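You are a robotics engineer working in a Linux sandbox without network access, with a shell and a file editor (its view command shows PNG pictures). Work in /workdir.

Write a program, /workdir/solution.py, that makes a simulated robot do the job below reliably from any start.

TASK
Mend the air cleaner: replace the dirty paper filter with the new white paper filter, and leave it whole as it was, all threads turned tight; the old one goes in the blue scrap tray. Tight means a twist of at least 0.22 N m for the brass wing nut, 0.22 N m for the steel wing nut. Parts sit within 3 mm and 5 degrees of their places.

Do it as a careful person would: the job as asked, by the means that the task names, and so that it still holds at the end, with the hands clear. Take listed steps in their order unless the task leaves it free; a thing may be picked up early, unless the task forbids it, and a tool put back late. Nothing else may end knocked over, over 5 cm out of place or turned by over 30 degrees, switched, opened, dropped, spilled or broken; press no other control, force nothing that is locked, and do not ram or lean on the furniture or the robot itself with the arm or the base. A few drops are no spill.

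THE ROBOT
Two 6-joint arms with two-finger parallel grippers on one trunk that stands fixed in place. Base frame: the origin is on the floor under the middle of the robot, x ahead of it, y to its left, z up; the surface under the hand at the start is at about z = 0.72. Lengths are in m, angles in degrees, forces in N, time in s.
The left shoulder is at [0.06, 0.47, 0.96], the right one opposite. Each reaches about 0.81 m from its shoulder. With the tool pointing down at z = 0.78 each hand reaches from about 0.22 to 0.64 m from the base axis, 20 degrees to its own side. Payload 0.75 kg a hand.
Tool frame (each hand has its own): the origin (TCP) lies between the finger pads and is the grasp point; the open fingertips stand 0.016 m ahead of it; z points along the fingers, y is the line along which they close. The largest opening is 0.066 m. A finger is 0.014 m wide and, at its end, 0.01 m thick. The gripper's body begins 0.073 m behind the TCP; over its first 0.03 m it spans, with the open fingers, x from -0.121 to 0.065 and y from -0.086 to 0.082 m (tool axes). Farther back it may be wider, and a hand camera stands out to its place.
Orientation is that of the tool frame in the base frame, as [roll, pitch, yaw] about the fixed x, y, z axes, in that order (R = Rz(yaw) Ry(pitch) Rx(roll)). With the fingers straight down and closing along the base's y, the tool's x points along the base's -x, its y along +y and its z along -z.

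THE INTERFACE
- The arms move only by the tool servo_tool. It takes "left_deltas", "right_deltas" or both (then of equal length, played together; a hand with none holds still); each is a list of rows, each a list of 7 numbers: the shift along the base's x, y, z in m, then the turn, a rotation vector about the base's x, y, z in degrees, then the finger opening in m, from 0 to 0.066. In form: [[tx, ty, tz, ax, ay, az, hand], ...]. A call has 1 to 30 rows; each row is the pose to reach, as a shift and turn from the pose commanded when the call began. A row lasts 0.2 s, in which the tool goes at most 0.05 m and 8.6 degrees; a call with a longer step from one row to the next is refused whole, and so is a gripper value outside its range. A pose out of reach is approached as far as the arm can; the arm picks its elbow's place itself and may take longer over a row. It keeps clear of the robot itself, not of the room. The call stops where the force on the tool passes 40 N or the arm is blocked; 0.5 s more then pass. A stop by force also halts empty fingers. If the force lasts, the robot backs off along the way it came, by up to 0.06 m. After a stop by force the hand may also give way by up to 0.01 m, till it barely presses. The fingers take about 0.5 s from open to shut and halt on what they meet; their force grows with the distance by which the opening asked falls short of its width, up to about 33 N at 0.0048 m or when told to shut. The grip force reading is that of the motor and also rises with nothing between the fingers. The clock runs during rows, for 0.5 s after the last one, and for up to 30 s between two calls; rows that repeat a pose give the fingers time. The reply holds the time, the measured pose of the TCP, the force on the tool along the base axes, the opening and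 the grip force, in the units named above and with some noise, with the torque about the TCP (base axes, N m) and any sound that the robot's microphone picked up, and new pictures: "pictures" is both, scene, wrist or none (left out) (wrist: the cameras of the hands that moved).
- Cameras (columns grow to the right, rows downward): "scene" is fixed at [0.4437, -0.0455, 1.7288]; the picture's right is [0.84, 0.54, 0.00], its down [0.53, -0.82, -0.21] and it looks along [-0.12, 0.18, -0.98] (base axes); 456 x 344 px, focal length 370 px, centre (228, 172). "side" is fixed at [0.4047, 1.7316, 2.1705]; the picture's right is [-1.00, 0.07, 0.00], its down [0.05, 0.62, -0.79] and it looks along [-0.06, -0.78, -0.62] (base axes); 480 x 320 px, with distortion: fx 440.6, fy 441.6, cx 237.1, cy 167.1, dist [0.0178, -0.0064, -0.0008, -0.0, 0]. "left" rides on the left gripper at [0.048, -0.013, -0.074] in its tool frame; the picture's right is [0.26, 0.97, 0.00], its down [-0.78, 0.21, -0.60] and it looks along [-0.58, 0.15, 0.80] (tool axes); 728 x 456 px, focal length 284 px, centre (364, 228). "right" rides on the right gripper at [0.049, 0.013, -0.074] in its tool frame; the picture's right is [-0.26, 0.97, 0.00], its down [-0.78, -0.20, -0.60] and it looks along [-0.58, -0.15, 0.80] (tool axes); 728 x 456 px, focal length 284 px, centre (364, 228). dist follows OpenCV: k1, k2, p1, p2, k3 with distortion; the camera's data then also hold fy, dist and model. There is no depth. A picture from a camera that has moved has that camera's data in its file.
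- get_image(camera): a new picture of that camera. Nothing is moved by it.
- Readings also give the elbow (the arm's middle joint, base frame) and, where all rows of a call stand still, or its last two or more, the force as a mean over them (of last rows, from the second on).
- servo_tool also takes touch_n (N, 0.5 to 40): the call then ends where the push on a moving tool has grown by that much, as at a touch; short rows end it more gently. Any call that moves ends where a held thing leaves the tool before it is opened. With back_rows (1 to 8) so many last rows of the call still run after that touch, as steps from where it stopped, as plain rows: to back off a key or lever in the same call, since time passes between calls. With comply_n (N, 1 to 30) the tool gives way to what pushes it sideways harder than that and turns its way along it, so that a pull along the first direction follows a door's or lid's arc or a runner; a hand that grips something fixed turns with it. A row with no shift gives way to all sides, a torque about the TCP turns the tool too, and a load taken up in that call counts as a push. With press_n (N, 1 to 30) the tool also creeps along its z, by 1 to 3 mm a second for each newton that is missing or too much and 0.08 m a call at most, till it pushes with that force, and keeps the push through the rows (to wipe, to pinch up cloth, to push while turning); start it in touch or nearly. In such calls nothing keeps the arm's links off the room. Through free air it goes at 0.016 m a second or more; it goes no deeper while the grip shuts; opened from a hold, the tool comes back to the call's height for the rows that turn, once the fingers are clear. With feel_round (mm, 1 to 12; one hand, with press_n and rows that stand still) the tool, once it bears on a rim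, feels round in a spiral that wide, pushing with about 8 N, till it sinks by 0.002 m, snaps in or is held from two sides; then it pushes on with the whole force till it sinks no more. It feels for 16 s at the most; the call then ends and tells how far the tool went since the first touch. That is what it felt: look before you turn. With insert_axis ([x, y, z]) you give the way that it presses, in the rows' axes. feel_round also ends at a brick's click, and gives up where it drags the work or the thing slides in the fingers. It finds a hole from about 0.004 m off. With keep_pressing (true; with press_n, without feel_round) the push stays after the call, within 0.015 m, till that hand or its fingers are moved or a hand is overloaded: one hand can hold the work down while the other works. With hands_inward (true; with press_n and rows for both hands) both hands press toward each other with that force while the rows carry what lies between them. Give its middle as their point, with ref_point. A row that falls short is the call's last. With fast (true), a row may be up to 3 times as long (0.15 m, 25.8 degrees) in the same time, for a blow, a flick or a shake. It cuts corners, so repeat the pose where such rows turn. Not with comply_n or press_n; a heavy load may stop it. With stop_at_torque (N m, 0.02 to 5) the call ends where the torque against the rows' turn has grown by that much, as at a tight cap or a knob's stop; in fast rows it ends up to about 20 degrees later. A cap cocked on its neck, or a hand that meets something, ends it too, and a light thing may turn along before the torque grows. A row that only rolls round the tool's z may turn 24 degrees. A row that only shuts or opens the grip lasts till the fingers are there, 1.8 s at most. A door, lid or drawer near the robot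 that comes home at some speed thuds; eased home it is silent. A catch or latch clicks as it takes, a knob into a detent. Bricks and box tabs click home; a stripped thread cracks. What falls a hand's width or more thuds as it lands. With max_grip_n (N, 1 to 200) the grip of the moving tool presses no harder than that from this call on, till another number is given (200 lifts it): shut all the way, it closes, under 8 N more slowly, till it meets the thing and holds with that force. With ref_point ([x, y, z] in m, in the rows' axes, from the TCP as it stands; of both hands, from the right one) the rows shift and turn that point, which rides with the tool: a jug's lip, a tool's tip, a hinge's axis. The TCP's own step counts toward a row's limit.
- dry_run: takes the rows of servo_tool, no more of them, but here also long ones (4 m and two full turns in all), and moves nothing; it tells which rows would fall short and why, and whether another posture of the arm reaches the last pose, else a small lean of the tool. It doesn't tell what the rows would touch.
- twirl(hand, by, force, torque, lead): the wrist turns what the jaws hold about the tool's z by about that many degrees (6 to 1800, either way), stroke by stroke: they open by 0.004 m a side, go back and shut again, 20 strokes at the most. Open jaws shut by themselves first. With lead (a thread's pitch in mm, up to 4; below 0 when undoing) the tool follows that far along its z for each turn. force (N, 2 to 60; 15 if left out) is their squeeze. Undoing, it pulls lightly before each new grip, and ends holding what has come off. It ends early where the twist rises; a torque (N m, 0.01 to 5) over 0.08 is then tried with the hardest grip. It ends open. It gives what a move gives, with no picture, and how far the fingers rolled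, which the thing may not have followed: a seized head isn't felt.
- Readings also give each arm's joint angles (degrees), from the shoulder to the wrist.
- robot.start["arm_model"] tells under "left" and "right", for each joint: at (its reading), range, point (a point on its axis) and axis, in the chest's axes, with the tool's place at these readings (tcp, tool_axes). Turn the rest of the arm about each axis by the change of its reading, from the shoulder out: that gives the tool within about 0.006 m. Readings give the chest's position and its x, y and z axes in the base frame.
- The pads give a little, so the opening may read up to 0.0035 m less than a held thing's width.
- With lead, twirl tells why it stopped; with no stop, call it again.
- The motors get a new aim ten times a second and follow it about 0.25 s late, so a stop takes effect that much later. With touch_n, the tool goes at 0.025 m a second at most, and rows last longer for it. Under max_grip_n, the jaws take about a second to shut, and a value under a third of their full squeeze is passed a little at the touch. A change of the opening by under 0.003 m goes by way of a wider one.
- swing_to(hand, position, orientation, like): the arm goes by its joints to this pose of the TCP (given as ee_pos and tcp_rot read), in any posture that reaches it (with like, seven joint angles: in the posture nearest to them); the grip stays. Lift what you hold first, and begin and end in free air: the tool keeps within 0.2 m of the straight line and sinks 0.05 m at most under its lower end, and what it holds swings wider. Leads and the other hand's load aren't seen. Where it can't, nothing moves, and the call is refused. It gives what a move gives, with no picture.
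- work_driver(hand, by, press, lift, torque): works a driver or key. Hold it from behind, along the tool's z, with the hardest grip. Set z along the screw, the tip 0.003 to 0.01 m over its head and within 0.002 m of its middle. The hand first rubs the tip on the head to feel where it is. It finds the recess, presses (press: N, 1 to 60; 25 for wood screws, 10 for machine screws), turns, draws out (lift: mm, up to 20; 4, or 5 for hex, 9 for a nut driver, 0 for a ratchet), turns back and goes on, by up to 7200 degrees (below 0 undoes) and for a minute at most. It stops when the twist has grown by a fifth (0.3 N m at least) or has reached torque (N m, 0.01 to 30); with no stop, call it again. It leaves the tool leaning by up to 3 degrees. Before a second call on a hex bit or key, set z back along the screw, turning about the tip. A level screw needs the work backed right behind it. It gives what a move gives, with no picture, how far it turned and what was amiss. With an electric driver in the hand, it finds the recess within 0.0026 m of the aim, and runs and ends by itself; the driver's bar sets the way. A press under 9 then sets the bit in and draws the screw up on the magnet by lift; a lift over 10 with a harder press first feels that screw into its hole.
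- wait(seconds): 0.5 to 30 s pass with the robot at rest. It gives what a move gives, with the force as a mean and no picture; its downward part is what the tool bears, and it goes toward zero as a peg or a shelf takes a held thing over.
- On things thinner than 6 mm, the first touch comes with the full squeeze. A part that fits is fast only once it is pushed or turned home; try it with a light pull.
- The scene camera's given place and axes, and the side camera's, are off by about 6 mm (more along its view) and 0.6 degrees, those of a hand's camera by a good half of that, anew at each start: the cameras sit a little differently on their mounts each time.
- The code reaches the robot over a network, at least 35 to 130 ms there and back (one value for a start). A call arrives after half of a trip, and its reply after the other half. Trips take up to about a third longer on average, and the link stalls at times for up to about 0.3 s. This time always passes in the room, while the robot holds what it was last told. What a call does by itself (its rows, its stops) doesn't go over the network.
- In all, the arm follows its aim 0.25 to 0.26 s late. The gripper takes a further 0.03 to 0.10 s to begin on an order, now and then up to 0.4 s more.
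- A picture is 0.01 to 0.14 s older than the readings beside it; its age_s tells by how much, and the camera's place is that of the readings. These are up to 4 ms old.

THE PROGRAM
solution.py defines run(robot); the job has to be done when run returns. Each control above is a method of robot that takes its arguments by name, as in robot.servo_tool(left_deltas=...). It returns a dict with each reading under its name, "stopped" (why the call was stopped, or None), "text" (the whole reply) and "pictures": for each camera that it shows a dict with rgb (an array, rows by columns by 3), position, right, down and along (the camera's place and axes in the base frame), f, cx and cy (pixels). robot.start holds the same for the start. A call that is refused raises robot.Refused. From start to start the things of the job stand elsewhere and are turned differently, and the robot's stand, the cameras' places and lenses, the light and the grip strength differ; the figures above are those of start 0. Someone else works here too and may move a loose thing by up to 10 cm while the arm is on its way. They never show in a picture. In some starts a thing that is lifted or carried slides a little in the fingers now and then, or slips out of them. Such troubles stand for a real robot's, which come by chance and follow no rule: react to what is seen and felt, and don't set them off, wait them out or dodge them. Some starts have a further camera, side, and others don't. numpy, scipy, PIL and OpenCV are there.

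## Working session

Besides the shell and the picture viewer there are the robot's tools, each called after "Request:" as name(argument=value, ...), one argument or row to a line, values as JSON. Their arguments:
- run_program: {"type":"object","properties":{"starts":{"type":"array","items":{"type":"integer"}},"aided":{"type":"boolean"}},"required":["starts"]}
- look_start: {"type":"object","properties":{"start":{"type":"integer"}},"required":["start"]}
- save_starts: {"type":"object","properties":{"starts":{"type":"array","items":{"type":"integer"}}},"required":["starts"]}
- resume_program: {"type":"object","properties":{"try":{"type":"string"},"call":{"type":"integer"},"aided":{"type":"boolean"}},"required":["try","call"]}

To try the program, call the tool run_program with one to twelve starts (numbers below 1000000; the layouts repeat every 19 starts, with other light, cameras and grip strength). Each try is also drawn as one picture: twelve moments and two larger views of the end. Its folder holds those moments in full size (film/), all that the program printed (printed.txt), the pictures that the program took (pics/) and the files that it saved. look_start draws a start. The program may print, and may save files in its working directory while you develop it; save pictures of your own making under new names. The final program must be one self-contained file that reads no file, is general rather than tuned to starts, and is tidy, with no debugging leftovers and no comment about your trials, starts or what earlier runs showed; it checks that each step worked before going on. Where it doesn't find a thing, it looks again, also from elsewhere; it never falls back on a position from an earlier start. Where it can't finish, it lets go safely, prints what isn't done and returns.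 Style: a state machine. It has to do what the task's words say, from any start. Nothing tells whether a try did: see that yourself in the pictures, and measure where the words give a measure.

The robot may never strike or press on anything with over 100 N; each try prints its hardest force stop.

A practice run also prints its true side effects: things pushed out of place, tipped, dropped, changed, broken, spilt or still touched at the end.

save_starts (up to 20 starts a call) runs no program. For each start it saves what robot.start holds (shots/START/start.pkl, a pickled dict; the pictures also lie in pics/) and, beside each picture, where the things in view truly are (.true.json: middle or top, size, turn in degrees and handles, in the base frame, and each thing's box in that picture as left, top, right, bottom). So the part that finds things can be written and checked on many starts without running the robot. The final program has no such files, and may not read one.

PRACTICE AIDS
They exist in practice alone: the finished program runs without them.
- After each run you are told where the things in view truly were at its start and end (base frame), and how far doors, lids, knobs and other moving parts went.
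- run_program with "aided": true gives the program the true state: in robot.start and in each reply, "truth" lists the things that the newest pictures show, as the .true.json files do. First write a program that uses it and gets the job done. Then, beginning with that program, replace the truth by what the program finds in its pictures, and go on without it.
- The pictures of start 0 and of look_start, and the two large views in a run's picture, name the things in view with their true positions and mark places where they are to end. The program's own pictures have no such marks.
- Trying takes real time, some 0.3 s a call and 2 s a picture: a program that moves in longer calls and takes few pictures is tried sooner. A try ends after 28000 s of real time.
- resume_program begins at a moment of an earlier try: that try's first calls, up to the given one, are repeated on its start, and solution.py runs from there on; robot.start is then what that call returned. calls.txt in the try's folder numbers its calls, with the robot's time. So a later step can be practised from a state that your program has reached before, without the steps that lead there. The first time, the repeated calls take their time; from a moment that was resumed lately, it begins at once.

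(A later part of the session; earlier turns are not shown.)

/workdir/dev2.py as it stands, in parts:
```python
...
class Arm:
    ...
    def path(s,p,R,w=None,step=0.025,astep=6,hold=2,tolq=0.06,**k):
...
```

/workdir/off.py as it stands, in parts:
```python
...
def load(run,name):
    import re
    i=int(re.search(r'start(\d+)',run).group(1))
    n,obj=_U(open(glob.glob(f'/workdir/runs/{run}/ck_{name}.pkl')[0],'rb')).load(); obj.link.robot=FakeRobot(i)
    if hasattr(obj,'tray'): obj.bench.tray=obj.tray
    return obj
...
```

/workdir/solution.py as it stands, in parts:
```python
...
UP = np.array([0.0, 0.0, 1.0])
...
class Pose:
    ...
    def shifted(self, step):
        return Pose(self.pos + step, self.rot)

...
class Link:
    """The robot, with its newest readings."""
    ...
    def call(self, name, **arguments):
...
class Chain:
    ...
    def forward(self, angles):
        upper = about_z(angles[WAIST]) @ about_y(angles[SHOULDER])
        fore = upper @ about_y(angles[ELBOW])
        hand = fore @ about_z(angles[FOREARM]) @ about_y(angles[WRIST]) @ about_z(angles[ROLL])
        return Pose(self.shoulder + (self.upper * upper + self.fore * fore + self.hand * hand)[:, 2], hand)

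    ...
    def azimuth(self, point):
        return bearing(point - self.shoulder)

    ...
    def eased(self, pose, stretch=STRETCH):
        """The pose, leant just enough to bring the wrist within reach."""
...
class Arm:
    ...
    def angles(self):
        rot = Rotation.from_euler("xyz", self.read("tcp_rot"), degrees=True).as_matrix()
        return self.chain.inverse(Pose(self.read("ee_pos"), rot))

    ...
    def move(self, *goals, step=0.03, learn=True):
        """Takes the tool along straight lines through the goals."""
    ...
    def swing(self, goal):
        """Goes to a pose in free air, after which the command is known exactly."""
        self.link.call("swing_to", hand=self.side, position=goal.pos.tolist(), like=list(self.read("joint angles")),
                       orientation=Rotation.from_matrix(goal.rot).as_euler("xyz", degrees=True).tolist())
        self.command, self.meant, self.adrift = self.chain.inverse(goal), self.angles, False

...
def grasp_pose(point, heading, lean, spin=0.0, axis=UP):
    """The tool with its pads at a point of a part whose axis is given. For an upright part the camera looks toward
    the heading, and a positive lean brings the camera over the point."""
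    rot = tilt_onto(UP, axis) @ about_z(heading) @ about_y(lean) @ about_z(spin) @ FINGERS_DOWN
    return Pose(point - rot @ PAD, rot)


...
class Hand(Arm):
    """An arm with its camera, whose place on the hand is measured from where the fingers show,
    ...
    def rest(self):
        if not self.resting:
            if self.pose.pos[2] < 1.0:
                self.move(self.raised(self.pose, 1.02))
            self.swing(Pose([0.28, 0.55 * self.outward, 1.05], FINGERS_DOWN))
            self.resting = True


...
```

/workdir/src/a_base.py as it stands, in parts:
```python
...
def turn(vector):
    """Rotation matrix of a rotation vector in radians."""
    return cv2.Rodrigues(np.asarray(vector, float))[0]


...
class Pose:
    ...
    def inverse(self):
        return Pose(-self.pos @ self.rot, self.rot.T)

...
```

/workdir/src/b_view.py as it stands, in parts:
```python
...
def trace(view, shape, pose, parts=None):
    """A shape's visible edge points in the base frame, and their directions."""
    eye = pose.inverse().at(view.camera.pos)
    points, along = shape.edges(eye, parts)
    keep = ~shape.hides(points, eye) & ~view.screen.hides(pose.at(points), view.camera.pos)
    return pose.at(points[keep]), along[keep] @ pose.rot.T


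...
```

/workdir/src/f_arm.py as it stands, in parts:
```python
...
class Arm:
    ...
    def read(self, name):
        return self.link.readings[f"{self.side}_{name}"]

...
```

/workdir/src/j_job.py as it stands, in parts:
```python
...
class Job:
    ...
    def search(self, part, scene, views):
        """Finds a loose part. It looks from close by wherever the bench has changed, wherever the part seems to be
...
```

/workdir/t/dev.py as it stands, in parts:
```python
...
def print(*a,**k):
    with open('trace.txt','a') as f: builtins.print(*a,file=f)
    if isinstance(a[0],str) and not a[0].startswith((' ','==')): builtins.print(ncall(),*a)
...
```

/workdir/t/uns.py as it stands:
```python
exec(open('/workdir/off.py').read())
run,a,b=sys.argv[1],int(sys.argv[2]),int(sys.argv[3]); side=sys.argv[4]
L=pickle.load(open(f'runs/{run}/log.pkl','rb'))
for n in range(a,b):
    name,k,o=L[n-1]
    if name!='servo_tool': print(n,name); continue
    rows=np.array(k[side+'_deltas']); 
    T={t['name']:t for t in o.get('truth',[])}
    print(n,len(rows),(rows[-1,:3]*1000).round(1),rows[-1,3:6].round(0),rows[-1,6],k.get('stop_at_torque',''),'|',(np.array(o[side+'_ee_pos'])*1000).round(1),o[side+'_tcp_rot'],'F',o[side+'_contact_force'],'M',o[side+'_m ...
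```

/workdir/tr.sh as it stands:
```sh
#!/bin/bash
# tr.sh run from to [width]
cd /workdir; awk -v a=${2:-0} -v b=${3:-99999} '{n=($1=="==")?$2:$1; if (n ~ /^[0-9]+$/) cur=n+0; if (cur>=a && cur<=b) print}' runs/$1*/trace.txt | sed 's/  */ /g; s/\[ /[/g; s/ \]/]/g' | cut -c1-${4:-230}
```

```bash
cd /workdir; python3 t/uns.py 047_start147 454 512 right | sed 's/  */ /g; s/\[ /[/g' | cut -c1-250
```

```text
454 13 [0.1 -0.3 -1.3] [-16. -27. 177.] 0.0 | [456.3 -50.8 870.7] [-172.2, 2.4, -44.3] F [3.1, 3.0, 2.1] M [-0.67, 0.74, 0.09] w 0.0155 J [45.4 56. 70.8 -90.4] 
455 21 [0. 0. 0.] [16. 27. -177.] 0.0 0.1 | [457.5 -52.4 871.4] [172.3, -2.0, 136.0] F [-8.9, -8.5, 0.3] M [-0.88, 0.26, 0.1] w 0.0154 J [45.5 55.8 71. 89.2] 
456 13 [0.2 -0.2 -0.9] [-16. -27. 177.] 0.0 | [457.3 -51.9 869.4] [-172.1, 2.4, -44.5] F [-0.4, -0.4, 0.8] M [-0.73, 0.8, 0.07] w 0.0158 J [45.5 56.3 70.4 -90.4] 
457 21 [0. 0. 0.] [16. 27. -177.] 0.0 0.1 | [457.4 -51.9 869.9] [172.0, -0.1, 150.0] F [9.1, 11.2, 3.8] M [-0.84, 1.08, -0.05] w 0.0152 J [45.6 56. 70.7 75.1] stopped in row 20 (right hand): the torque grew by the amount asked; the commanded pose is 
458 2 [0. 0. 0.] [0. 1. -3.] 0.0 | [457.3 -52. 869.9] [172.1, -0.1, 148.0] F [-2.9, -3.2, -0.2] M [-0.73, 0.08, 0.06] w 0.0152 J [45.5 56. 70.8 77.3] 
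459 2 [0. 0. 0.] [0. 1. -3.] 0.0 | [457.2 -52. 869.9] [172.1, -0.5, 144.5] F [8.0, 10.0, 2.2] M [-1.41, 0.46, 0.18] w 0.0154 J [45.6 56. 70.8 80.8] 
460 2 [0. 0. 0.] [0. 0. -3.] 0.0 | [457.2 -52. 870. ] [172.2, -1.0, 141.6] F [3.2, 3.1, 0.2] M [-1.26, 0.3, 0.11] w 0.0154 J [45.6 55.9 70.9 83.8] 
461 2 [0. 0. 0.] [0. 1. -3.] 0.0 | [457.2 -52. 870.1] [172.3, -1.5, 138.0] F [8.0, 10.0, 2.6] M [-1.42, 0.55, 0.16] w 0.0154 J [45.6 55.9 70.9 87.4] 
462 2 [0. 0. 0.] [0. 0. -3.] 0.0 | [456.9 -52.1 870.2] [172.5, -1.9, 134.7] F [-3.9, -3.2, -0.2] M [-1.06, 0.25, 0.16] w 0.0154 J [45.6 55.9 71. 90.8] 
463 2 [0. 0. 0.] [0. 1. -3.] 0.0 | [456.7 -51.9 870.3] [172.6, -2.4, 131.3] F [-1.4, -1.3, -0.8] M [-1.02, 0.42, 0.11] w 0.0154 J [45.6 55.9 71. 94.2] 
464 2 [0. 0. 0.] [0. 1. -3.] 0.0 | [457. -51.6 870.1] [172.6, -2.9, 127.8] F [9.1, 10.6, 5.5] M [-1.46, 0.78, 0.17] w 0.0153 J [45.6 55.9 70.8 97.7] 
465 2 [0. 0. 0.] [0. 0. -3.] 0.0 | [456.6 -51.6 870.3] [172.9, -3.4, 124.4] F [-3.8, -3.9, 0.1] M [-0.78, 0.35, 0.1] w 0.0152 J [45.6 55.9 70.9 101.1] 
466 2 [0. 0. 0.] [0. 1. -3.] 0.0 | [456.7 -51.6 870.3] [173.1, -3.9, 120.9] F [3.1, 3.7, 0.9] M [-1.07, 0.81, 0.11] w 0.0151 J [45.6 55.9 70.9 104.6] 
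467 2 [0. 0. 0.] [0. 1. -3.] 0.0 | [456.5 -51.5 870.4] [173.5, -4.4, 117.4] F [-10.1, -10.8, 0.7] M [-0.33, 0.16, 0.13] w 0.015 J [45.6 55.8 71.1 108. ] 
468 2 [0. 0. 0.] [0. 1. -3.] 0.0 | [457. -51.5 870.2] [173.8, -5.0, 113.7] F [9.5, 9.9, 5.1] M [-0.71, 0.68, 0.15] w 0.015 J [45.6 55.8 70.9 111.6] 
469 13 [-0. 0.1 -0.6] [-16. -27. 177.] 0.0 | [451.7 -50.9 863.2] [-174.2, 5.4, -66.5] F [6.1, 8.1, 1.2] M [-0.39, 0.6, 0.06] w 0.0287 J [45.4 57.5 69.6 -68.1] 
470 2 [0. 0. 0.] [0. 0. 0.] 0.046 | [455.6 -51.9 863.4] [-173.6, 5.3, -66.7] F [7.6, 7.4, -0.6] M [-0.17, 0.26, 0.04] w 0.0453 J [45.4 57.6 69.1 -68.1] 
471 2 [-0.7 4.9 16.2] [2. -0. -0.] 0.046 | [454.4 -49.7 867.2] [-173.5, 6.2, -67.0] F [1.1, 0.1, -5.6] M [0.12, -0.27, 0.01] w 0.0453 J [45. 57.6 69.1 -67.9] 
472 2 [-1.6 -1.4 -20.3] [-1. 1. -0.] 0.046 | [454.4 -48. 868.1] [-173.2, 6.8, -67.0] F [6.8, 6.7, 0.1] M [-0.15, 0.24, 0.02] w 0.0453 J [44.9 57.7 68.5 -68. ] 
473 2 [0.6 0.6 1.2] [0. -0. -0.] 0.046 | [454.8 -47.3 868.7] [-173.0, 6.8, -67.0] F [-10.9, -10.8, -2.6] M [0.3, -0.16, -0.03] w 0.0453 J [44.9 57.6 68.5 -68. ] 
474 2 [-0.4 -0.3 -0.6] [-0. 0. 0.] 0.046 | [454.9 -47.2 868.7] [-173.0, 6.8, -67.0] F [-3.4, -3.7, 0.4] M [0.04, 0.07, 0.01] w 0.0453 J [44.9 57.6 68.5 -68. ] 
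475 2 [-0.2 -0.2 -0.4] [-0. 0. 0.] 0.046 | [454.9 -47.3 868.7] [-173.0, 6.8, -67.0] F [1.3, 1.4, 1.0] M [-0.06, 0.17, -0.01] w 0.0453 J [44.9 57.6 68.5 -68. ] 
476 2 [0.1 0.1 0.2] [0. -0. -0.] 0.046 | [454.9 -47.3 868.6] [-173.0, 6.8, -67.0] F [-5.0, -4.9, -0.5] M [0.19, -0.08, -0.03] w 0.0453 J [44.9 57.6 68.5 -68. ] 
477 2 [0. 0. 0.1] [0. -0. -0.] 0.046 | [455. -47.2 868.6] [-173.0, 6.8, -67.0] F [-5.1, -4.9, -0.6] M [0.1, -0.07, 0.01] w 0.0453 J [44.9 57.5 68.5 -68. ] 
478 2 [-0.2 -0.2 -0.4] [-0. 0. 0.] 0.046 | [455. -47.2 868.7] [-173.0, 6.8, -67.0] F [-4.8, -5.4, -0.1] M [0.15, -0.08, -0.01] w 0.0453 J [44.9 57.5 68.5 -68. ] 
479 2 [-0. -0. -0.1] [-0. 0. 0.] 0.046 | [455. -47.2 868.6] [-173.0, 6.8, -67.0] F [1.3, 1.1, 2.0] M [-0.09, 0.16, -0.02] w 0.0453 J [44.9 57.5 68.5 -68. ] 
480 2 [0. 0. 0.1] [0. -0. -0.] 0.046 | [455. -47.3 868.4] [-173.0, 6.8, -67.0] F [1.1, 2.2, 1.2] M [-0.1, 0.15, -0.02] w 0.0453 J [44.9 57.5 68.5 -68. ] 
481 2 [0. 0. 0.] [0. 0. 0.] 0.0 | [455.3 -46.9 869.2] [-172.9, 6.8, -66.9] F [-2.4, -3.2, 0.6] M [-0.45, 0.58, 0.07] w 0.0155 J [44.9 57.4 68.5 -68. ] 
482 18 [0. 0. 0.] [12. 26. -155.] 0.0 0.1 | [460.4 -51.2 869.4] [171.5, 3.1, 170.9] F [7.1, 9.4, 3.1] M [-1.08, 0.73, -0.07] w 0.0154 J [45.4 56.5 69.4 53.5] stopped in row 15 (right hand): the torque grew by the amount asked; the commanded pose is n
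483 2 [0. 0. 0.] [0. 1. -3.] 0.0 | [460.2 -51.3 869.3] [171.6, 3.1, 168.7] F [-0.4, -0.4, 0.3] M [-0.64, -0.16, 0.08] w 0.0153 J [45.4 56.5 69.5 56. ] 
484 2 [0. 0. 0.] [0. 1. -3.] 0.0 | [460. -51.6 869.3] [171.6, 2.6, 165.5] F [-4.6, -4.5, -3.4] M [-0.85, -0.36, 0.07] w 0.0154 J [45.4 56.5 69.6 59.3] 
485 2 [0. 0. 0.] [0. 1. -3.] 0.0 | [459.8 -52.1 869.5] [171.6, 2.1, 161.9] F [-1.6, -1.9, -2.5] M [-1.02, -0.1, 0.09] w 0.0153 J [45.4 56.4 69.8 63. ] 
486 3 [0. 0. 0.] [2. 4. -25.] 0.0 0.1 | [458.4 -52.9 869.4] [172.4, -1.8, 136.5] F [-12.1, -11.2, -2.9] M [-1.11, 0.17, 0.1] w 0.0156 J [45.7 55.7 71. 88.7] 
487 13 [1.1 -1.4 -0.4] [-13. -29. 177.] 0.0 | [459.2 -52.8 869.5] [-172.2, 4.8, -44.2] F [-8.5, -7.6, -0.2] M [-0.85, 0.43, 0.06] w 0.0156 J [45.7 55.8 70.8 -92.4] 
488 21 [0. 0. 0.] [13. 29. -177.] 0.0 0.1 | [454.8 -49.4 868.7] [172.6, -2.3, 136.6] F [-11.2, -6.8, -0.5] M [-1.0, 0.35, 0.16] w 0.0155 J [45.9 55.5 71.2 88.9] 
489 13 [-0.3 0.1 -0.2] [-13. -29. 177.] 0.0 | [459.5 -52.7 871. ] [-171.9, 4.9, -44.3] F [-4.3, -3.5, 1.3] M [-1.12, 0.59, 0.0] w 0.0157 J [45.4 56.1 70.5 -92.2] 
490 20 [0. 0. 0.] [13. 29. -177.] 0.0 0.1 | [455.3 -50. 868.6] [171.8, 2.6, 167.9] F [13.1, 13.2, 6.0] M [-0.95, 0.83, -0.07] w 0.0152 J [45.1 57.1 69.5 57.2] stopped in row 17 (right hand): the torque grew by the amount asked; the commanded pose is 
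491 2 [0. 0. 0.] [0. 1. -3.] 0.0 | [455.2 -50. 868.6] [171.8, 2.4, 166.0] F [9.1, 10.9, 5.2] M [-1.19, 0.17, 0.11] w 0.0152 J [45.1 57.1 69.5 59.2] 
492 2 [0. 0. 0.] [0. 1. -3.] 0.0 | [455. -50. 868.7] [171.7, 2.0, 162.7] F [-3.9, -2.4, 0.7] M [-0.89, -0.3, 0.1] w 0.0153 J [45.1 57.1 69.5 62.6] 
493 2 [0. 0. 0.] [0. 1. -3.] 0.0 | [454.9 -50. 868.8] [171.7, 1.6, 159.2] F [-3.1, -2.1, 0.0] M [-0.9, -0.22, 0.06] w 0.0153 J [45.1 57.1 69.6 66.3] 
494 3 [0. 0. 0.] [2. 4. -22.] 0.0 0.1 | [454.4 -50.6 870.4] [172.2, -1.7, 137.3] F [-10.1, -9.1, 0.2] M [-0.76, 0.06, 0.15] w 0.0152 J [45.3 56.4 70.6 88.3] 
495 13 [-0.3 -0.3 -1.3] [-13. -29. 177.] 0.0 | [454.6 -49.4 868.5] [-171.3, 4.6, -43.4] F [7.3, 8.6, 3.4] M [-1.29, 0.83, 0.07] w 0.016 J [44.9 57.7 68.9 -92.6] 
496 21 [0. 0. 0.] [13. 29. -177.] 0.0 0.1 | [455.8 -53.7 868.1] [172.3, -1.5, 137.1] F [-6.9, -7.8, 0.2] M [-1.31, 0.27, 0.13] w 0.0154 J [45.1 57.1 70.1 88.4] 
497 13 [0.2 -1.1 -0.4] [-13. -29. 177.] 0.0 | [452. -52.3 863.5] [-172.5, 4.8, -43.6] F [-1.4, 0.3, -0.9] M [-1.0, 1.02, 0.09] w 0.0293 J [45.2 58. 69.4 -92.5] 
498 2 [0. 0. 0.] [0. 0. 0.] 0.046 | [453.6 -52.4 863.9] [-172.2, 4.8, -43.6] F [-0.5, -0.5, -0.6] M [-0.21, 0.14, 0.01] w 0.0461 J [45.1 58. 69.2 -92.7] 
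499 2 [-3.9 4.9 20.2] [2. 0. -0.] 0.046 | [450.8 -48.1 873.9] [-171.3, 6.3, -43.8] F [9.9, 9.8, -2.3] M [0.14, -0.24, 0.01] w 0.0461 J [44.2 58. 69.3 -92.7] 
500 2 [-0.9 -2. -20. ] [-1. 1. 0.] 0.046 | [450.3 -49.4 872.6] [-171.5, 6.2, -43.9] F [5.2, 6.2, 3.0] M [-0.16, 0.23, 0.05] w 0.0461 J [44.1 58.4 69.2 -92.7] 
501 2 [0. 0.4 2. ] [0. -0. -0.] 0.046 | [450.2 -49.4 872.4] [-171.5, 6.2, -43.9] F [-4.0, -3.6, -0.4] M [0.07, -0.2, 0.01] w 0.0461 J [44.1 58.5 69.1 -92.7] 
502 2 [0.1 -0. 0.3] [0. -0. 0.] 0.046 | [450.3 -49.3 872.5] [-171.5, 6.2, -43.9] F [-3.8, -3.4, 0.5] M [0.04, -0.18, -0.02] w 0.0461 J [44.1 58.5 69.2 -92.7] 
503 2 [-0. -0. -0.4] [-0. 0. 0.] 0.046 | [450.3 -49.4 872.5] [-171.5, 6.2, -43.9] F [-3.2, -3.7, 0.3] M [0.07, -0.17, -0.01] w 0.0461 J [44.1 58.5 69.2 -92.7] 
504 2 [-0. 0.1 0.2] [0. 0. -0.] 0.046 | [450.4 -49.3 872.5] [-171.5, 6.2, -43.9] F [-7.5, -6.7, -1.1] M [0.08, -0.2, -0.02] w 0.0461 J [44.1 58.4 69.2 -92.7] 
505 2 [-0. -0. -0.3] [-0. 0. 0.] 0.046 | [450.5 -49.2 872.6] [-171.5, 6.2, -43.9] F [-6.9, -6.6, -0.1] M [-0.07, -0.06, 0.02] w 0.0461 J [44.1 58.4 69.2 -92.7] 
506 2 [-0. -0. -0.4] [-0. 0. 0.] 0.046 | [450.5 -49.2 872.6] [-171.5, 6.2, -43.9] F [-5.2, -5.6, 0.7] M [-0.04, -0.03, 0.0] w 0.0461 J [44.1 58.4 69.2 -92.7] 
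507 2 [0. 0. 0.] [0. 0. 0.] 0.046 | [450.6 -49.1 872.7] [-171.4, 6.2, -43.9] F [-4.8, -4.7, 0.4] M [-0.04, -0.07, 0.04] w 0.0461 J [44.1 58.4 69.2 -92.7] 
508 2 [0. 0.1 0.5] [0. -0. -0.] 0.046 | [450.7 -49. 872.7] [-171.4, 6.3, -43.9] F [-8.8, -7.5, -0.6] M [0.05, -0.14, 0.01] w 0.0461 J [44.1 58.3 69.2 -92.7] 
509 2 [0. 0. 0.] [0. 0. 0.] 0.0 | [451. -46.7 874.5] [-170.9, 6.4, -43.8] F [-0.9, -0.6, 2.0] M [-0.97, 0.62, 0.07] w 0.0148 J [44.1 58.1 68.9 -92.7] 
510 21 [0. 0. 0.] [9. 33. -177.] 0.0 0.1 | [451.9 -41.4 874.9] [177.8, 11.6, -120.9] F [5.9, 7.2, 4.6] M [-0.49, -0.11, -0.05] w 0.0054 J [43.7 58.9 66.7 -15. ] stopped in row 10 (right hand): the torque grew by the amount asked; the commanded pose i
511 2 [0. 0. 0.] [0. 1. -3.] 0.0 | [452. -41.5 875. ] [177.4, 11.5, -123.5] F [-10.1, -9.3, -0.7] M [0.13, -0.82, 0.02] w 0.0054 J [43.7 58.9 66.7 -12.5] 
```

```bash
cd /workdir; python3 - <<'E'
import pickle
L=pickle.load(open('runs/047_start147/log.pkl','rb'))
print(L[456][2]['stopped']); print(L[456][2]['text'][:600])
E
for r in runs/04[037]_start*; do python3 - $r <<'E'
import sys,re
T=open(sys.argv[1]+'/trace.txt').read()
out=[]
for m in re.finditer(r'== (\d+) (TIGHTEN|UNSCREW) (\w+).*?\n(.*?)(?=== )',T,re.S):
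    out.append(f"{m[2][0]}{m[3][0]} stops {m[4].count('turn True')} regr {len(re.findall('trim',m[4]))}/{len(re.findall('trim 10',m[4]))}")
print(sys.argv[1][5:],int(re.search(r'start(\d+)',sys.argv[1])[1])%19,' | '.join(out))
E
done
```

```text
stopped in row 20 (right hand): the torque grew by the amount asked; the commanded pose is now the measured one
time_s: 802.2
left_ee_pos: [0.2793, 0.5503, 1.0464]
left_tcp_rot: [-179.7, -0.7, -179.8]
left_contact_force: [0.3, -0.5, -0.6]
left_moment: [-0.05, 0.02, 0.03]
left_width: 0.066
left_gripper_force: 0.1
left_joint angles: [-20.1, -23.2, 0.0, 115.7, 0.0, 88.3, -20.0]
left_elbow: [-0.0005, 0.4444, 1.2599]
right_ee_pos: [0.4574, -0.0519, 0.8699]
right_tcp_rot: [172.0, -0.1, 150.0]
right_contact_force: [9.1, 11.2, 3.8]
right_moment: [-0.84, 1.08, -0.05]
right_width: 0.0152
right_gripper_force: 31.0
right_joint angles: [45.7, 45.6, 0.0, 56.0, 2.2, 70.7, 75.1]
right_elbow: [0.2372, -0.2874, 1.1276]
r
040_start79 3 Us stops 0 regr 0/0 | Ub stops 0 regr 0/0 | Tb stops 2 regr 0/0 | Ts stops 1 regr 0/0
040_start83 7 Us stops 0 regr 0/0 | Ub stops 0 regr 0/0 | Tb stops 2 regr 0/0 | Ts stops 1 regr 0/0
040_start84 8 Us stops 0 regr 0/0 | Ub stops 0 regr 0/0 | Tb stops 1 regr 0/0 | Ts stops 1 regr 0/0
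040_start87 11 Us stops 0 regr 0/0 | Ub stops 0 regr 0/0 | Tb stops 2 regr 0/0 | Ts stops 1 regr 0/0
040_start89 13 Us stops 0 regr 0/0 | Ub stops 0 regr 0/0 | Tb stops 1 regr 0/0 | Ts stops 2 regr 0/0
040_start90 14 Us stops 0 regr 0/0 | Ub stops 0 regr 0/0 | Tb stops 1 regr 0/0 | Ts stops 1 regr 0/0
040_start92 16 Us stops 0 regr 0/0 | Ub stops 0 regr 0/0 | Tb stops 1 regr 0/0 | Ts stops 2 regr 0/0
040_start94 18 Us stops 0 regr 0/0 | Ub stops 0 regr 0/0 | Tb stops 1 regr 0/0 | Ts stops 1 regr 0/0
043_start139 6 Us stops 0 regr 0/0 | Ub stops 0 regr 0/0 | Tb stops 1 regr 0/0 | Ts stops 1 regr 0/0
043_start142 9 Us stops 0 regr 0/0 | Ub stops 0 regr 0/0 | Tb stops 2 regr 0/0 | Ts stops 1 regr 0/0
043_start146 13 Us stops 0 regr 0/0 | Ub stops 0 regr 0/0 | Tb stops 1 regr 0/0 | Ts stops 2 regr 0/0
043_start147 14 Us stops 2 regr 0/0 | Us stops 1 regr 3/0 | Ub stops 0 regr 0/0 | Tb stops 1 regr 0/0
043_start150 17 Us stops 0 regr 0/0 | Ub stops 0 regr 0/0 | Tb stops 2 regr 0/0 | Ts stops 2 regr 1/1
043_start39 1 Us stops 0 regr 0/0 | Ub stops 0 regr 0/0 | Tb stops 2 regr 0/0 | Ts stops 1 regr 0/0
043_start72 15 Us stops 0 regr 0/0 | Ub stops 0 regr 0/0 | Tb stops 1 regr 0/0 | Ts stops 2 regr 0/0
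043_start87 11 Us stops 0 regr 0/0 | Ub stops 0 regr 0/0 | Tb stops 1 regr 0/0 | Ts stops 2 regr 0/0
047_start147 14 Us stops 0 regr 0/0 | Ub stops 0 regr 0/0 | Tb stops 5 regr 6/6 | Tb stops 1 regr 0/0 | Ts stops 1 regr 0/0
047_start152 0 Us stops 0 regr 0/0 | Ub stops 0 regr 0/0 | Tb stops 2 regr 0/0 | Ts stops 1 regr 0/0
047_start153 1 Us stops 0 regr 0/0 | Ub stops 0 regr 0/0 | Tb stops 2 regr 0/0 | Ts stops 1 regr 0/0
047_start157 5 Us stops 0 regr 0/0 | Ub stops 0 regr 0/0 | Tb stops 2 regr 0/0 | Ts stops 1 regr 0/0
047_start160 8 Us stops 0 regr 0/0 | Ub stops 0 regr 0/0 | Tb stops 1 regr 0/0 | Ts stops 3 regr 0/0
047_start165 13 Us stops 0 regr 0/0 | Ub stops 0 regr 0/0 | Tb stops 1 regr 0/0 | Ts stops 2 regr 0/0
047_start166 14 Us stops 0 regr 2/0 | Ub stops 0 regr 0/0 | Tb stops 1 regr 0/0 | Ts stops 1 regr 4/2
047_start53 15 Us stops 0 regr 0/0 | Ub stops 0 regr 0/0 | Tb stops 1 regr 0/0 | Ts stops 2 regr 0/0
047_start58 1 Us stops 0 regr 0/0 | Ub stops 0 regr 0/0 | Tb stops 2 regr 0/0 | Ts stops 1 regr 0/0
047_start71 14 Us stops 0 regr 0/0 | Ub stops 0 regr 0/0 | Tb stops 1 regr 0/0
```

```bash
cd /workdir; cat > t/drift.py <<'E'
exec(open('/workdir/off.py').read())
import re
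for d in sorted(glob.glob('runs/04[37]_start*')):
    run=os.path.basename(d); T=open(d+'/trace.txt').read(); L=pickle.load(open(d+'/log.pkl','rb'))
    for m in re.finditer(r'== (\d+) TIGHTEN (\w+).*?\n(.*?)== (\d+) (\w+)',T,re.S):
        if m[5]!='CHECK': continue
        j=load(run,f'{m[4]}_CHECK'); h=j.hand; s=h.side; n=int(m[4])
        z=[round(L[k][2][s+'_ee_pos'][2]*1000,1) for k in range(n-4,n)]
        print(run[:4]+run[9:],int(run[9:])%19,m[2],'stops',m[3].count('turn True'),'cmd+err',(h.command-h.lag[h.way,range(6)]-h.angles).round(1),'way',h.way,z,'M',L[n-4][2][s+'_moment'],L[n-2][2][s+'_moment'])
E
python3 t/drift.py | sed 's/  */ /g'
```

```text
043_139 6 brass stops 1 cmd+err [-0.1 0. -1.1 -0.1 0.8 1.2] way [1 0 0 1 1 0] [869.5, 869.7, 869.4, 899.0] M [0.16, -0.18, 0.04] [-0.22, 0.09, 0.01]
043_139 6 steel stops 1 cmd+err [-0.1 -0. -0.1 0.1 0. 1.1] way [1 1 0 0 1 0] [910.2, 912.0, 912.1, 946.7] M [0.19, -0.23, 0.03] [0.08, 0.03, -0.04]
043_142 9 brass stops 2 cmd+err [ 0.2 0.3 -0.1 -0.5 -0.1 0.8] way [0 0 0 1 1 0] [865.4, 865.3, 865.4, 902.6] M [-0.15, -0.12, 0.02] [-0.03, -0.06, -0.07]
043_142 9 steel stops 1 cmd+err [ 0.1 0.1 -0. 0.1 -0.3 1.1] way [0 0 0 0 1 0] [907.8, 908.2, 908.3, 944.0] M [-0.22, -0.22, 0.02] [-0.16, -0.24, -0.05]
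043_146 13 brass stops 1 cmd+err [-0. 0. -0.3 -0. 0.3 0.7] way [1 0 0 0 1 0] [866.7, 865.6, 865.6, 899.3] M [0.13, -0.23, 0.02] [-0.05, 0.13, -0.07]
043_146 13 steel stops 2 cmd+err [ 0.2 -0.4 -0. -0.1 0. 0.1] way [0 0 0 1 1 1] [908.8, 907.1, 906.6, 937.7] M [0.0, 0.09, 0.02] [-0.21, 0.2, -0.01]
043_147 14 brass stops 1 cmd+err [ 0.2 -0.6 0.3 -0.4 0. 1.2] way [0 0 0 1 1 0] [869.8, 870.8, 870.9, 901.4] M [0.2, -0.22, 0.03] [0.12, -0.2, 0.01]
043_150 17 brass stops 2 cmd+err [ 0. 0.5 -0.8 0.6 -0.1 0. ] way [0 0 0 0 1 1] [871.7, 870.1, 870.2, 905.7] M [0.18, -0.24, 0.0] [0.11, -0.01, -0.03]
043_150 17 steel stops 2 cmd+err [-0.5 1.1 -0.8 0.6 0.3 1.3] way [1 0 0 0 1 0] [901.4, 895.4, 896.1, 938.0] M [-0.27, -0.07, 0.04] [0.26, 0.12, -0.01]
043_39 1 brass stops 2 cmd+err [ 0.1 0.4 -0.7 -0.1 0.6 0.2] way [0 0 0 1 1 0] [865.2, 865.2, 865.2, 899.7] M [-0.05, 0.03, 0.06] [0.21, 0.19, 0.0]
043_39 1 steel stops 1 cmd+err [-0. 0.2 -0.4 -0.2 0.3 0.5] way [0 0 0 1 1 0] [907.8, 907.8, 907.9, 942.2] M [-0.12, -0.03, 0.02] [-0.24, -0.11, 0.0]
043_72 15 brass stops 1 cmd+err [ 0.1 -0.1 0.4 0. -0.5 0.5] way [0 0 0 0 1 0] [865.8, 865.8, 865.7, 902.0] M [0.29, 0.15, 0.05] [0.18, 0.28, 0.02]
043_72 15 steel stops 2 cmd+err [-0.1 -0.2 -0.2 0. 0.1 0.4] way [1 0 0 0 1 1] [905.5, 905.5, 905.6, 937.4] M [0.25, 0.15, 0.01] [-0.12, -0.18, -0.02]
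043_87 11 brass stops 1 cmd+err [ 0.1 -0.2 -0.2 -0.2 -0.1 0.4] way [0 0 0 1 1 0] [863.7, 863.5, 863.5, 895.8] M [0.23, 0.22, 0.09] [-0.26, -0.09, -0.04]
043_87 11 steel stops 2 cmd+err [ 0.1 -0.2 0.1 0.1 -0.3 0.9] way [0 0 0 0 1 0] [906.7, 906.8, 906.9, 940.5] M [0.0, 0.1, -0.01] [-0.05, -0.16, -0.1]
047_147 14 brass stops 1 cmd+err [ 0.1 -0.8 0.7 -0.5 -0.5 1.6] way [0 0 0 1 1 0] [869.7, 872.1, 871.1, 901.9] M [0.17, -0.24, 0.03] [-0.15, 0.04, 0.0]
047_147 14 steel stops 1 cmd+err [-0. -0.3 -0. -0.1 -0.4 -0. ] way [1 0 0 1 1 1] [912.5, 912.0, 912.0, 943.9] M [-0.17, 0.26, 0.02] [0.0, -0.1, 0.01]
047_152 0 brass stops 2 cmd+err [-0.1 0.2 -1.7 -0.1 1. 0.4] way [1 0 0 0 1 0] [864.0, 862.5, 862.1, 890.4] M [-0.21, -0.09, 0.03] [0.0, 0.07, -0.02]
047_152 0 steel stops 1 cmd+err [ 0.2 0.2 -1.2 -0.3 0.8 0.5] way [1 0 0 0 1 1] [905.7, 905.6, 905.5, 935.9] M [0.21, 0.21, 0.03] [0.2, 0.17, 0.03]
047_153 1 brass stops 2 cmd+err [ 0. 0.4 -0.2 -0.4 -0.1 0.8] way [1 0 0 1 1 0] [866.9, 866.9, 866.8, 903.3] M [-0.02, 0.08, 0.09] [0.16, 0.16, 0.02]
047_153 1 steel stops 1 cmd+err [ 0.2 0.3 -0.3 -0.3 0.3 1.2] way [0 0 0 1 1 0] [909.4, 909.7, 909.8, 945.0] M [-0.22, -0.11, 0.06] [-0.32, -0.14, -0.01]
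047_157 5 brass stops 2 cmd+err [-0.2 0.6 -0.4 0.1 -0.4 -0.1] way [1 0 0 0 1 1] [863.4, 863.5, 863.7, 901.1] M [0.0, 0.04, 0.05] [-0.12, -0.2, -0.01]
047_157 5 steel stops 1 cmd+err [ 0.3 -0.2 0. -0.1 -0.4 0.9] way [0 0 0 0 1 0] [905.7, 905.7, 905.6, 939.2] M [-0.14, -0.05, 0.09] [0.13, 0.21, -0.03]
047_160 8 brass stops 1 cmd+err [ 0. 0.4 -0.6 -0.3 0.4 0.9] way [0 0 0 1 1 0] [867.4, 867.5, 867.5, 902.9] M [0.18, 0.16, 0.02] [-0.08, -0.02, -0.02]
047_160 8 steel stops 3 cmd+err [-0.3 0.6 -0.1 0.7 -0.2 -1. ] way [1 0 0 0 1 1] [917.0, 917.4, 917.5, 956.4] M [-0.24, -0.12, 0.03] [-0.14, -0.18, -0.01]
047_165 13 brass stops 1 cmd+err [ 0.1 -0.3 0.4 -0.3 0.1 0.9] way [0 0 0 1 1 0] [866.9, 866.9, 866.9, 901.0] M [-0.02, -0.09, 0.03] [-0.16, 0.09, 0.01]
047_165 13 steel stops 2 cmd+err [ 0.1 0.1 -0.4 -0.1 -0. 0.4] way [0 0 0 1 1 0] [905.6, 905.6, 905.5, 939.5] M [-0.19, 0.06, 0.05] [-0.1, -0.02, -0.01]
047_166 14 brass stops 1 cmd+err [ 0.1 -0.6 -0.3 -0.1 0.2 0.7] way [0 0 0 1 1 0] [867.1, 866.5, 866.2, 893.9] M [-0.22, 0.16, 0.07] [-0.27, 0.11, 0.0]
047_166 14 steel stops 1 cmd+err [ 0.1 -1.7 -2. -1.6 1.3 1.5] way [0 0 1 1 0 0] [907.8, 895.2, 894.5, 903.3] M [-0.22, 0.19, 0.01] [0.11, -0.23, -0.03]
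047_53 15 brass stops 1 cmd+err [-0. 0.4 -0. -0.2 -0.2 0.9] way [1 0 0 0 1 0] [865.2, 865.4, 865.7, 904.6] M [0.02, 0.16, 0.06] [-0.24, -0.12, -0.03]
047_53 15 steel stops 2 cmd+err [ 0.3 -0.4 -0.5 -0.4 0.5 0.2] way [0 0 0 1 1 1] [907.4, 907.5, 907.5, 936.0] M [0.17, 0.29, 0.06] [-0.12, -0.05, -0.04]
047_58 1 brass stops 2 cmd+err [-0.3 0.3 -0.3 0.5 0.2 0.9] way [1 0 0 0 1 0] [866.5, 866.5, 866.4, 902.1] M [-0.18, -0.08, 0.03] [0.27, 0.14, 0.0]
047_58 1 steel stops 1 cmd+err [ 0.2 0.2 -0.3 -0.2 -0. 0.7] way [0 0 0 1 1 0] [908.8, 908.7, 908.7, 943.4] M [0.05, 0.08, 0.05] [0.28, 0.11, -0.03]
047_71 14 brass stops 1 cmd+err [ 0.2 -0.1 0.4 0. -0.5 1.2] way [0 0 0 0 1 0] [866.8, 869.9, 870.2, 906.8] M [0.03, 0.14, 0.05] [0.27, -0.16, -0.04]
```

```bash
cd /workdir; cat > t/p_reset.py <<'E'
def run(robot):
    L=Link(robot); h=Hand(L,'right'); l=Hand(L,'left'); l.rest()
    def raw(rows,**k):
        o=L.call('servo_tool',right_deltas=rows,pictures='none',**k); print('  ',np.round(np.array(o['right_ee_pos'])*1000,1),h.angles.round(2),o['stopped'])
    for p in ([0.35,-0.2,0.95],[0.46,-0.05,0.93]):
      for way in (1,-1):
        g=h.chain.eased(grasp_pose(np.array(p),h.chain.azimuth(np.array(p)),0),0.595)
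        h.swing(g); h.move(g.shifted(-UP*0.03*way)); h.move(g); print('at',p,way,'cmd-angles',(h.command-h.angles).round(2)); raw([[0]*6+[0.04]])
        ax=h.chain.forward(h.command).axis
        raw([[0,0,0,*(ax*20*(k+1)),0.04] for k in range(5)],stop_at_torque=0.02)
        raw([[0]*6+[0.04]]*3)
        for _ in range(3): raw([[0,0,0.01*way,0,0,0,0.04]]*2)
E
cat src/*.py devh.py t/p_reset.py > solution.py
```

```text
(no output)
```

Request:
run_program(
  starts=[14],
  aided=true,
)

```text
start 14: the program ran to its end; ended at 50 s after 37 calls; force stops 0; side effects: none; picture: runs/048_start14/film.png
truly, at the start (base frame, m): white paper filter middle [0.472, 0.217, 0.75], turned -150.0 degrees; air cleaner cover middle [0.455, -0.05, 0.837], turned -90.0 degrees; steel wing nut middle [0.455, -0.05, 0.897], turned -90.0 degrees; scrap top [0.45, -0.25, 0.724], turned -90.0 degrees; blue scrap tray middle [0.45, -0.25, 0.735], turned -90.0 degrees; air cleaner base middle [0.455, -0.05, 0.81], turned -90.0 degrees
truly, at the end (base frame, m): white paper filter middle [0.472, 0.217, 0.75], turned -150.0 degrees; air cleaner cover middle [0.455, -0.05, 0.837], turned -90.0 degrees; steel wing nut middle [0.455, -0.05, 0.897], turned -90.0 degrees; scrap top [0.45, -0.25, 0.724], turned -90.0 degrees; air cleaner base middle [0.455, -0.05, 0.81], turned -90.0 degrees; blue scrap tray middle [0.45, -0.25, 0.735], turned -90.0 degrees; torch middle [0.695, -0.38, 0.742], turned -90.0 degrees
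at [0.35, -0.2, 0.95] 1 cmd-angles [-0.14 -1.91 -0.82  0.23 -0.05 -0.02]
   [ 350.3 -200.2  961.2] [42.88 20.67 85.81  0.   73.32 -0.32] None
   [ 350.6 -199.5  962.5] [42.81 20.58 85.68  0.24 73.3  98.84] None
   [ 350.8 -199.4  963. ] [42.81 20.53 85.65  0.23 73.28 99.05] None
   [ 350.8 -199.4  969. ] [42.83 20.48 84.52  0.19 74.86 99.18] None
   [ 350.9 -199.4  979.7] [42.82 20.01 83.06  0.19 76.8  99.18] None
   [ 351.5 -198.7  989.3] [42.83 19.8  81.48  0.19 78.6  99.2 ] None
at [0.35, -0.2, 0.95] -1 cmd-angles [ 0.2  -0.2   0.07 -0.   -0.2   0.14]
   [ 351.1 -199.9  957.4] [42.89 21.08 86.   -0.1  72.81 -0.28] None
   [ 349.7 -199.6  955.3] [43.   21.18 86.29  0.02 72.63 99.09] None
   [ 349.7 -199.7  955.2] [42.99 21.17 86.32  0.02 72.61 99.38] None
   [ 349.9 -199.3  949. ] [43.03 21.49 87.13 -0.02 71.29 99.43] None
   [ 349.5 -199.9  938.8] [43.   22.   88.47 -0.02 69.43 99.41] None
   [ 350.1 -199.4  928.5] [43.   22.84 89.4  -0.02 67.66 99.5 ] None
at [0.46, -0.05, 0.93] 1 cmd-angles [ 0.13 -0.29 -2.04 -0.11  0.98  0.33]
   [459.4 -49.9 930.2] [46.4  62.   23.01  0.11 91.9  -0.1 ] None
   [459.9 -49.3 931.6] [46.43 62.72 21.36  0.01 92.98 99.55] None
   [459.9 -49.4 931.4] [ 46.44  62.67  21.49  -0.01  92.9  100.05] None
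   [460.  -49.1 944.9] [ 46.47  63.02  18.24  -0.09  95.41 100.08] None
   [459.7 -49.1 955.3] [ 46.5   63.87  14.58  -0.11  98.12 100.1 ] None
   [460.1 -49.  964.7] [ 46.47  66.81   6.99  -0.09 102.87 100.07] None
at [0.46, -0.05, 0.93] -1 cmd-angles [ 0.29 -2.08 -1.52 -0.11  0.52  0.43]
   [459.8 -52.  933.6] [46.22 61.38 23.52  0.11 91.89 -0.17] None
   [460.  -50.8 940. ] [46.29 61.39 22.3   0.1  92.64 99.42] None
   [459.8 -50.5 940.2] [46.31 61.41 22.23  0.17 92.68 99.94] None
   [459.8 -50.2 927.5] [46.31 61.3  24.86  0.2  90.35 99.95] None
   [459.6 -50.2 913.5] [46.35 61.44 27.26  0.15 88.13 99.96] None
   [460.  -50.2 905.7] [ 46.34  61.12  29.37   0.1   86.04 100.05] None
```

```bash
cd /workdir; cat > t/drift2.py <<'E'
exec(open('/workdir/off.py').read())
import re
def P(o,s): return Pose(o[s+'_ee_pos'],Rotation.from_euler('xyz',o[s+'_tcp_rot'],degrees=True).as_matrix())
R=[];Q=[]
for d in sorted(glob.glob('runs/04[037]_start*')):
    run=os.path.basename(d); T=open(d+'/trace.txt').read(); L=pickle.load(open(d+'/log.pkl','rb'))
    for m in re.finditer(r'== (\d+) TIGHTEN (\w+).*?\n(.*?)== (\d+) (\w+)',T,re.S):
        if m[5]!='CHECK': continue
        j=load(run,f'{m[4]}_CHECK'); h=j.hand; s=h.side; n=int(m[4])
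        k0=max(k for k in range(int(m[1]),n) if L[k][2]['stopped'])
        c=P(L[k0][2],s)
        for k in range(k0+1,n):
            if L[k][0]!='servo_tool': continue
            r=np.array(L[k][1][s+'_deltas'][-1]); c=Pose(c.pos+r[:3],turn(np.radians(r[3:6]))@c.rot)
        c2=h.chain.inverse(c); lag=h.lag[h.way,range(6)]
        e1,e2=h.command-lag-h.angles,c2-lag-h.angles
        c1=h.chain.forward(h.command); g=h.chain.forward(h.angles+lag)
        R.append(np.r_[e1[:5],e2[:5]]); Q.append(np.r_[c1.pos-g.pos,c.pos-g.pos]*1000)
        if int(run[9:])%19 in (13,14,17): print(run[:4]+run[9:],m[2],e1[:5].round(1),e2[:5].round(1),Q[-1].round(1))
R=np.array(R);Q=np.array(Q); print(len(R)); print(np.median(R,0).round(2)); print(np.median(abs(R),0).round(2)); print(R.std(0).round(2)); print(np.median(Q,0).round(1),np.median(abs(Q),0).round(1),Q.std(0).round(1))
E
python3 t/drift2.py
```

```text
040_89 brass [-0.1  0.2 -0.3  0.   0.3] [-0.3  0.8  1.   0.7 -0. ] [  0.5  -0.9  -0.6  -2.3  -3.7 -12.9]
040_89 steel [ 0.1 -0.5 -0.3 -0.1  0.1] [-0.2  0.7  0.4  0.5  0.1] [ 0.   0.7  6.  -1.6 -1.3 -9. ]
040_90 brass [ 0.1 -0.8  0.9 -0.2 -0.8] [-0.2 -0.4  3.3  0.9 -1.9] [ -0.4   0.6   2.8  -3.8  -1.9 -13.3]
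040_90 steel [ 0.  -0.4  2.1 -0.1 -1.7] [-0.2  0.2  2.8  0.7 -1.5] [  0.5   0.   -7.   -1.9  -1.3 -16.8]
043_146 brass [-0.   0.  -0.3 -0.   0.3] [-0.4  0.6  1.5  1.  -0.7] [  0.   -0.2   1.3  -2.1  -3.1 -13.5]
043_146 steel [ 0.2 -0.4 -0.  -0.1  0. ] [-0.2  0.2  1.8  0.6 -1. ] [ -0.8   0.6   3.9  -2.3  -1.6 -11.9]
043_147 brass [ 0.2 -0.6  0.3 -0.4  0. ] [-0.2  0.5  2.4  0.7 -1.1] [ -1.3   0.2   4.5  -3.3  -2.7 -17.4]
043_150 brass [ 0.   0.5 -0.8  0.6 -0.1] [ 0.1  1.2  0.1  0.3 -0.4] [ -0.5   3.8  -0.4  -1.2   1.2 -12.5]
043_150 steel [-0.5  1.1 -0.8  0.6  0.3] [-0.4  0.3  2.4  0.7 -1.3] [ -1.7  -2.9  -6.9  -2.6   1.6 -16.2]
047_147 brass [ 0.1 -0.8  0.7 -0.5 -0.5] [-0.1 -0.   2.1  0.4 -0.8] [  0.1  -0.1   4.2  -3.   -2.9 -10.6]
047_147 steel [-0.  -0.3 -0.  -0.1 -0.4] [-0.2  0.4  2.5  0.3 -1.7] [  1.3   0.7   3.2  -0.7  -1.4 -17.4]
047_165 brass [ 0.1 -0.3  0.4 -0.3  0.1] [-0.2  0.6  2.1  0.6 -0.7] [ -1.3  -0.7   0.8  -4.   -3.9 -16.2]
047_165 steel [ 0.1  0.1 -0.4 -0.1 -0. ] [-0.1  0.7  1.3  0.7 -0.7] [  0.7   1.5   1.1  -2.1  -0.8 -13.7]
047_166 brass [ 0.1 -0.6 -0.3 -0.1  0.2] [-0.3  0.2  1.8  1.1 -0.8] [ -0.2   1.1   7.4  -3.   -2.2 -11.7]
047_166 steel [ 0.1 -1.7 -2.  -1.6  1.3] [-0.5 -0.1  0.7  0.9  0.3] [ 4.5 -1.4 26.3 -1.2 -3.1 -2. ]
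047_71 brass [ 0.2 -0.1  0.4  0.  -0.5] [-0.1  0.5  1.9  0.5 -1.2] [ -1.1   1.5  -1.6  -1.8  -1.3 -14.9]
50
[ 0.05  0.02 -0.26 -0.11 -0.01 -0.27  0.6   0.96  0.7  -0.46]
[0.13 0.27 0.35 0.17 0.28 0.27 0.6  0.96 0.7  0.46]
[0.16 0.45 0.62 0.34 0.51 0.18 0.33 0.79 0.25 0.56]
[  0.5  -0.6   1.   -1.7   1.1 -10.5] [ 0.8  0.8  1.7  1.7  2.3 10.5] [1.1 1.2 4.7 1.2 2.4 3.3]
```

```bash
cd /workdir; ./tr.sh 047_start166 0 9999 | grep "^== " | tail -4; ./tr.sh 047_start166 725 900 210 | grep -v "^ T" | cut -c1-150 | head -60
```

```text
== 720 TIGHTEN steel wing nut sim 1237 real 2227
== 857 CHECK steel wing nut sim 1459 real 2624
== 858 CHOOSE steel wing nut sim 1459 real 2633
== 858 LEAVE sim 1459 real 2633
 725 turn False roll 89.5 tw 0.04 w 0.0136 at [-0.6 -0.7 190.] F [-19.4, -18.9, -7.2]
 727 turn False roll 89.6 tw 0.05 w 0.0136 at [-0.8 -0.2 191.8] F [-19.0, -18.4, -7.2]
 729 turn False roll 89.4 tw 0.07 w 0.0135 at [-0.2 -0.6 188.3] F [13.1, 12.4, 6.2]
 731 turn False roll 89.6 tw 0.05 w 0.0135 at [-1.1 -0.3 192.1] F [-8.2, -6.8, -0.9]
 733 turn False roll 89.4 tw 0.02 w 0.0134 at [-0.4 -1.1 191.2] F [-4.5, -3.2, 0.6]
 735 turn False roll 89.4 tw 0.07 w 0.0031 at [-0.7 -1. 197.] F [-16.4, -17.3, -7.2]
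 737 grip (0.046,) w 0.0464 f 0.1
 740 trim 3 rounds left [0.6 0.4 0.4]
 741 grip (0, 200.0) w 0.0027 f 33.1
 742 grip (0.046,) w 0.0459 f 0.0
 752 trim 10 rounds left [3.2 0. 1.7]
 753 grip (0, 200.0) w 0.014 f 32.9
 754 turn False roll 89.2 tw 0.11 w 0.014 at [-1.3 -0.2 186.9] F [14.3, 13.0, 5.4]
 756 turn False roll 89.4 tw 0.08 w 0.014 at [-1.3 0. 189.4] F [17.5, 17.7, 9.8]
 758 turn False roll 89.4 tw 0.06 w 0.014 at [-0.4 -1.1 184.9] F [-14.9, -15.6, -0.2]
 760 turn False roll 89.3 tw 0.06 w 0.0136 at [-0.5 -0.2 190.1] F [11.0, 9.7, 10.4]
 762 grip (0.046,) w 0.0454 f 0.0
 772 trim 10 rounds left [0.4 0. 0.6]
 773 grip (0, 200.0) w 0.038 f 33.1
 774 grip (0.046,) w 0.0461 f 0.0
 775 trim 1 rounds left [0.2 0.1 0.8]
 776 grip (0, 200.0) w 0.0137 f 33.3
 777 turn True roll 34.0 tw -0.20 w 0.0129 at [-3.8 -1.5 186.1] F [-16.7, -17.6, -1.9]
 796 creep True idle 0.06 [(36.1, 0.2), (38.8, 0.23), (41.5, 0.23), (44.1, 0.25), (46.3, 0.28), (48.7, 0.27), (51.1, 0.26), (53.4, 0.36), (55.0, 0.33)
 842 BREAK steel wing nut top 0.53 idle 0.06 peak -0.35 [(67.7, 0.12), (67.5, 0.12), (66.9, 0.06), (66.8, 0.03), (66.4, -0.01), (66.0, -0.01), (65.6, 
 845 creep False idle 0.06 [(48.6, 0.04), (51.9, 0.09), (55.0, 0.25)]
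 853 creep True idle 0.06 [(57.5, 0.34), (59.2, 0.36), (60.8, 0.3), (62.7, 0.35), (64.6, 0.44), (65.9, 0.39), (67.2, 0.41), (68.5, 0.52)]
 854 grip (0.046,) w 0.0456 f 0.1
 856 grip (0.046,) w 0.0461 f 1.0
== 857 CHECK steel wing nut sim 1459 real 2624
 858 inspect ok site [455.1 -50. 717.] y-88.1 sag [-3. 0.6 0.] cover[-1.2 -0.2 66.3] steel[0.1 0.1 168.1] 0.8 0.94 0.94 c0.9 s0.88
 858 bears steel wing nut True [0. 0.1 0.1] 0.91 s0.87
== 858 CHOOSE steel wing nut sim 1459 real 2633
 plan right lean 0 take -5 [0.5861 -0.3013 0.7234] leave 47 None
== 858 LEAVE sim 1459 real 2633
 859 grip (0.066,) w 0.066 f 0.1
 860 grip (0.066,) w 0.0658 f 0.2
the air cleaner is mended
```

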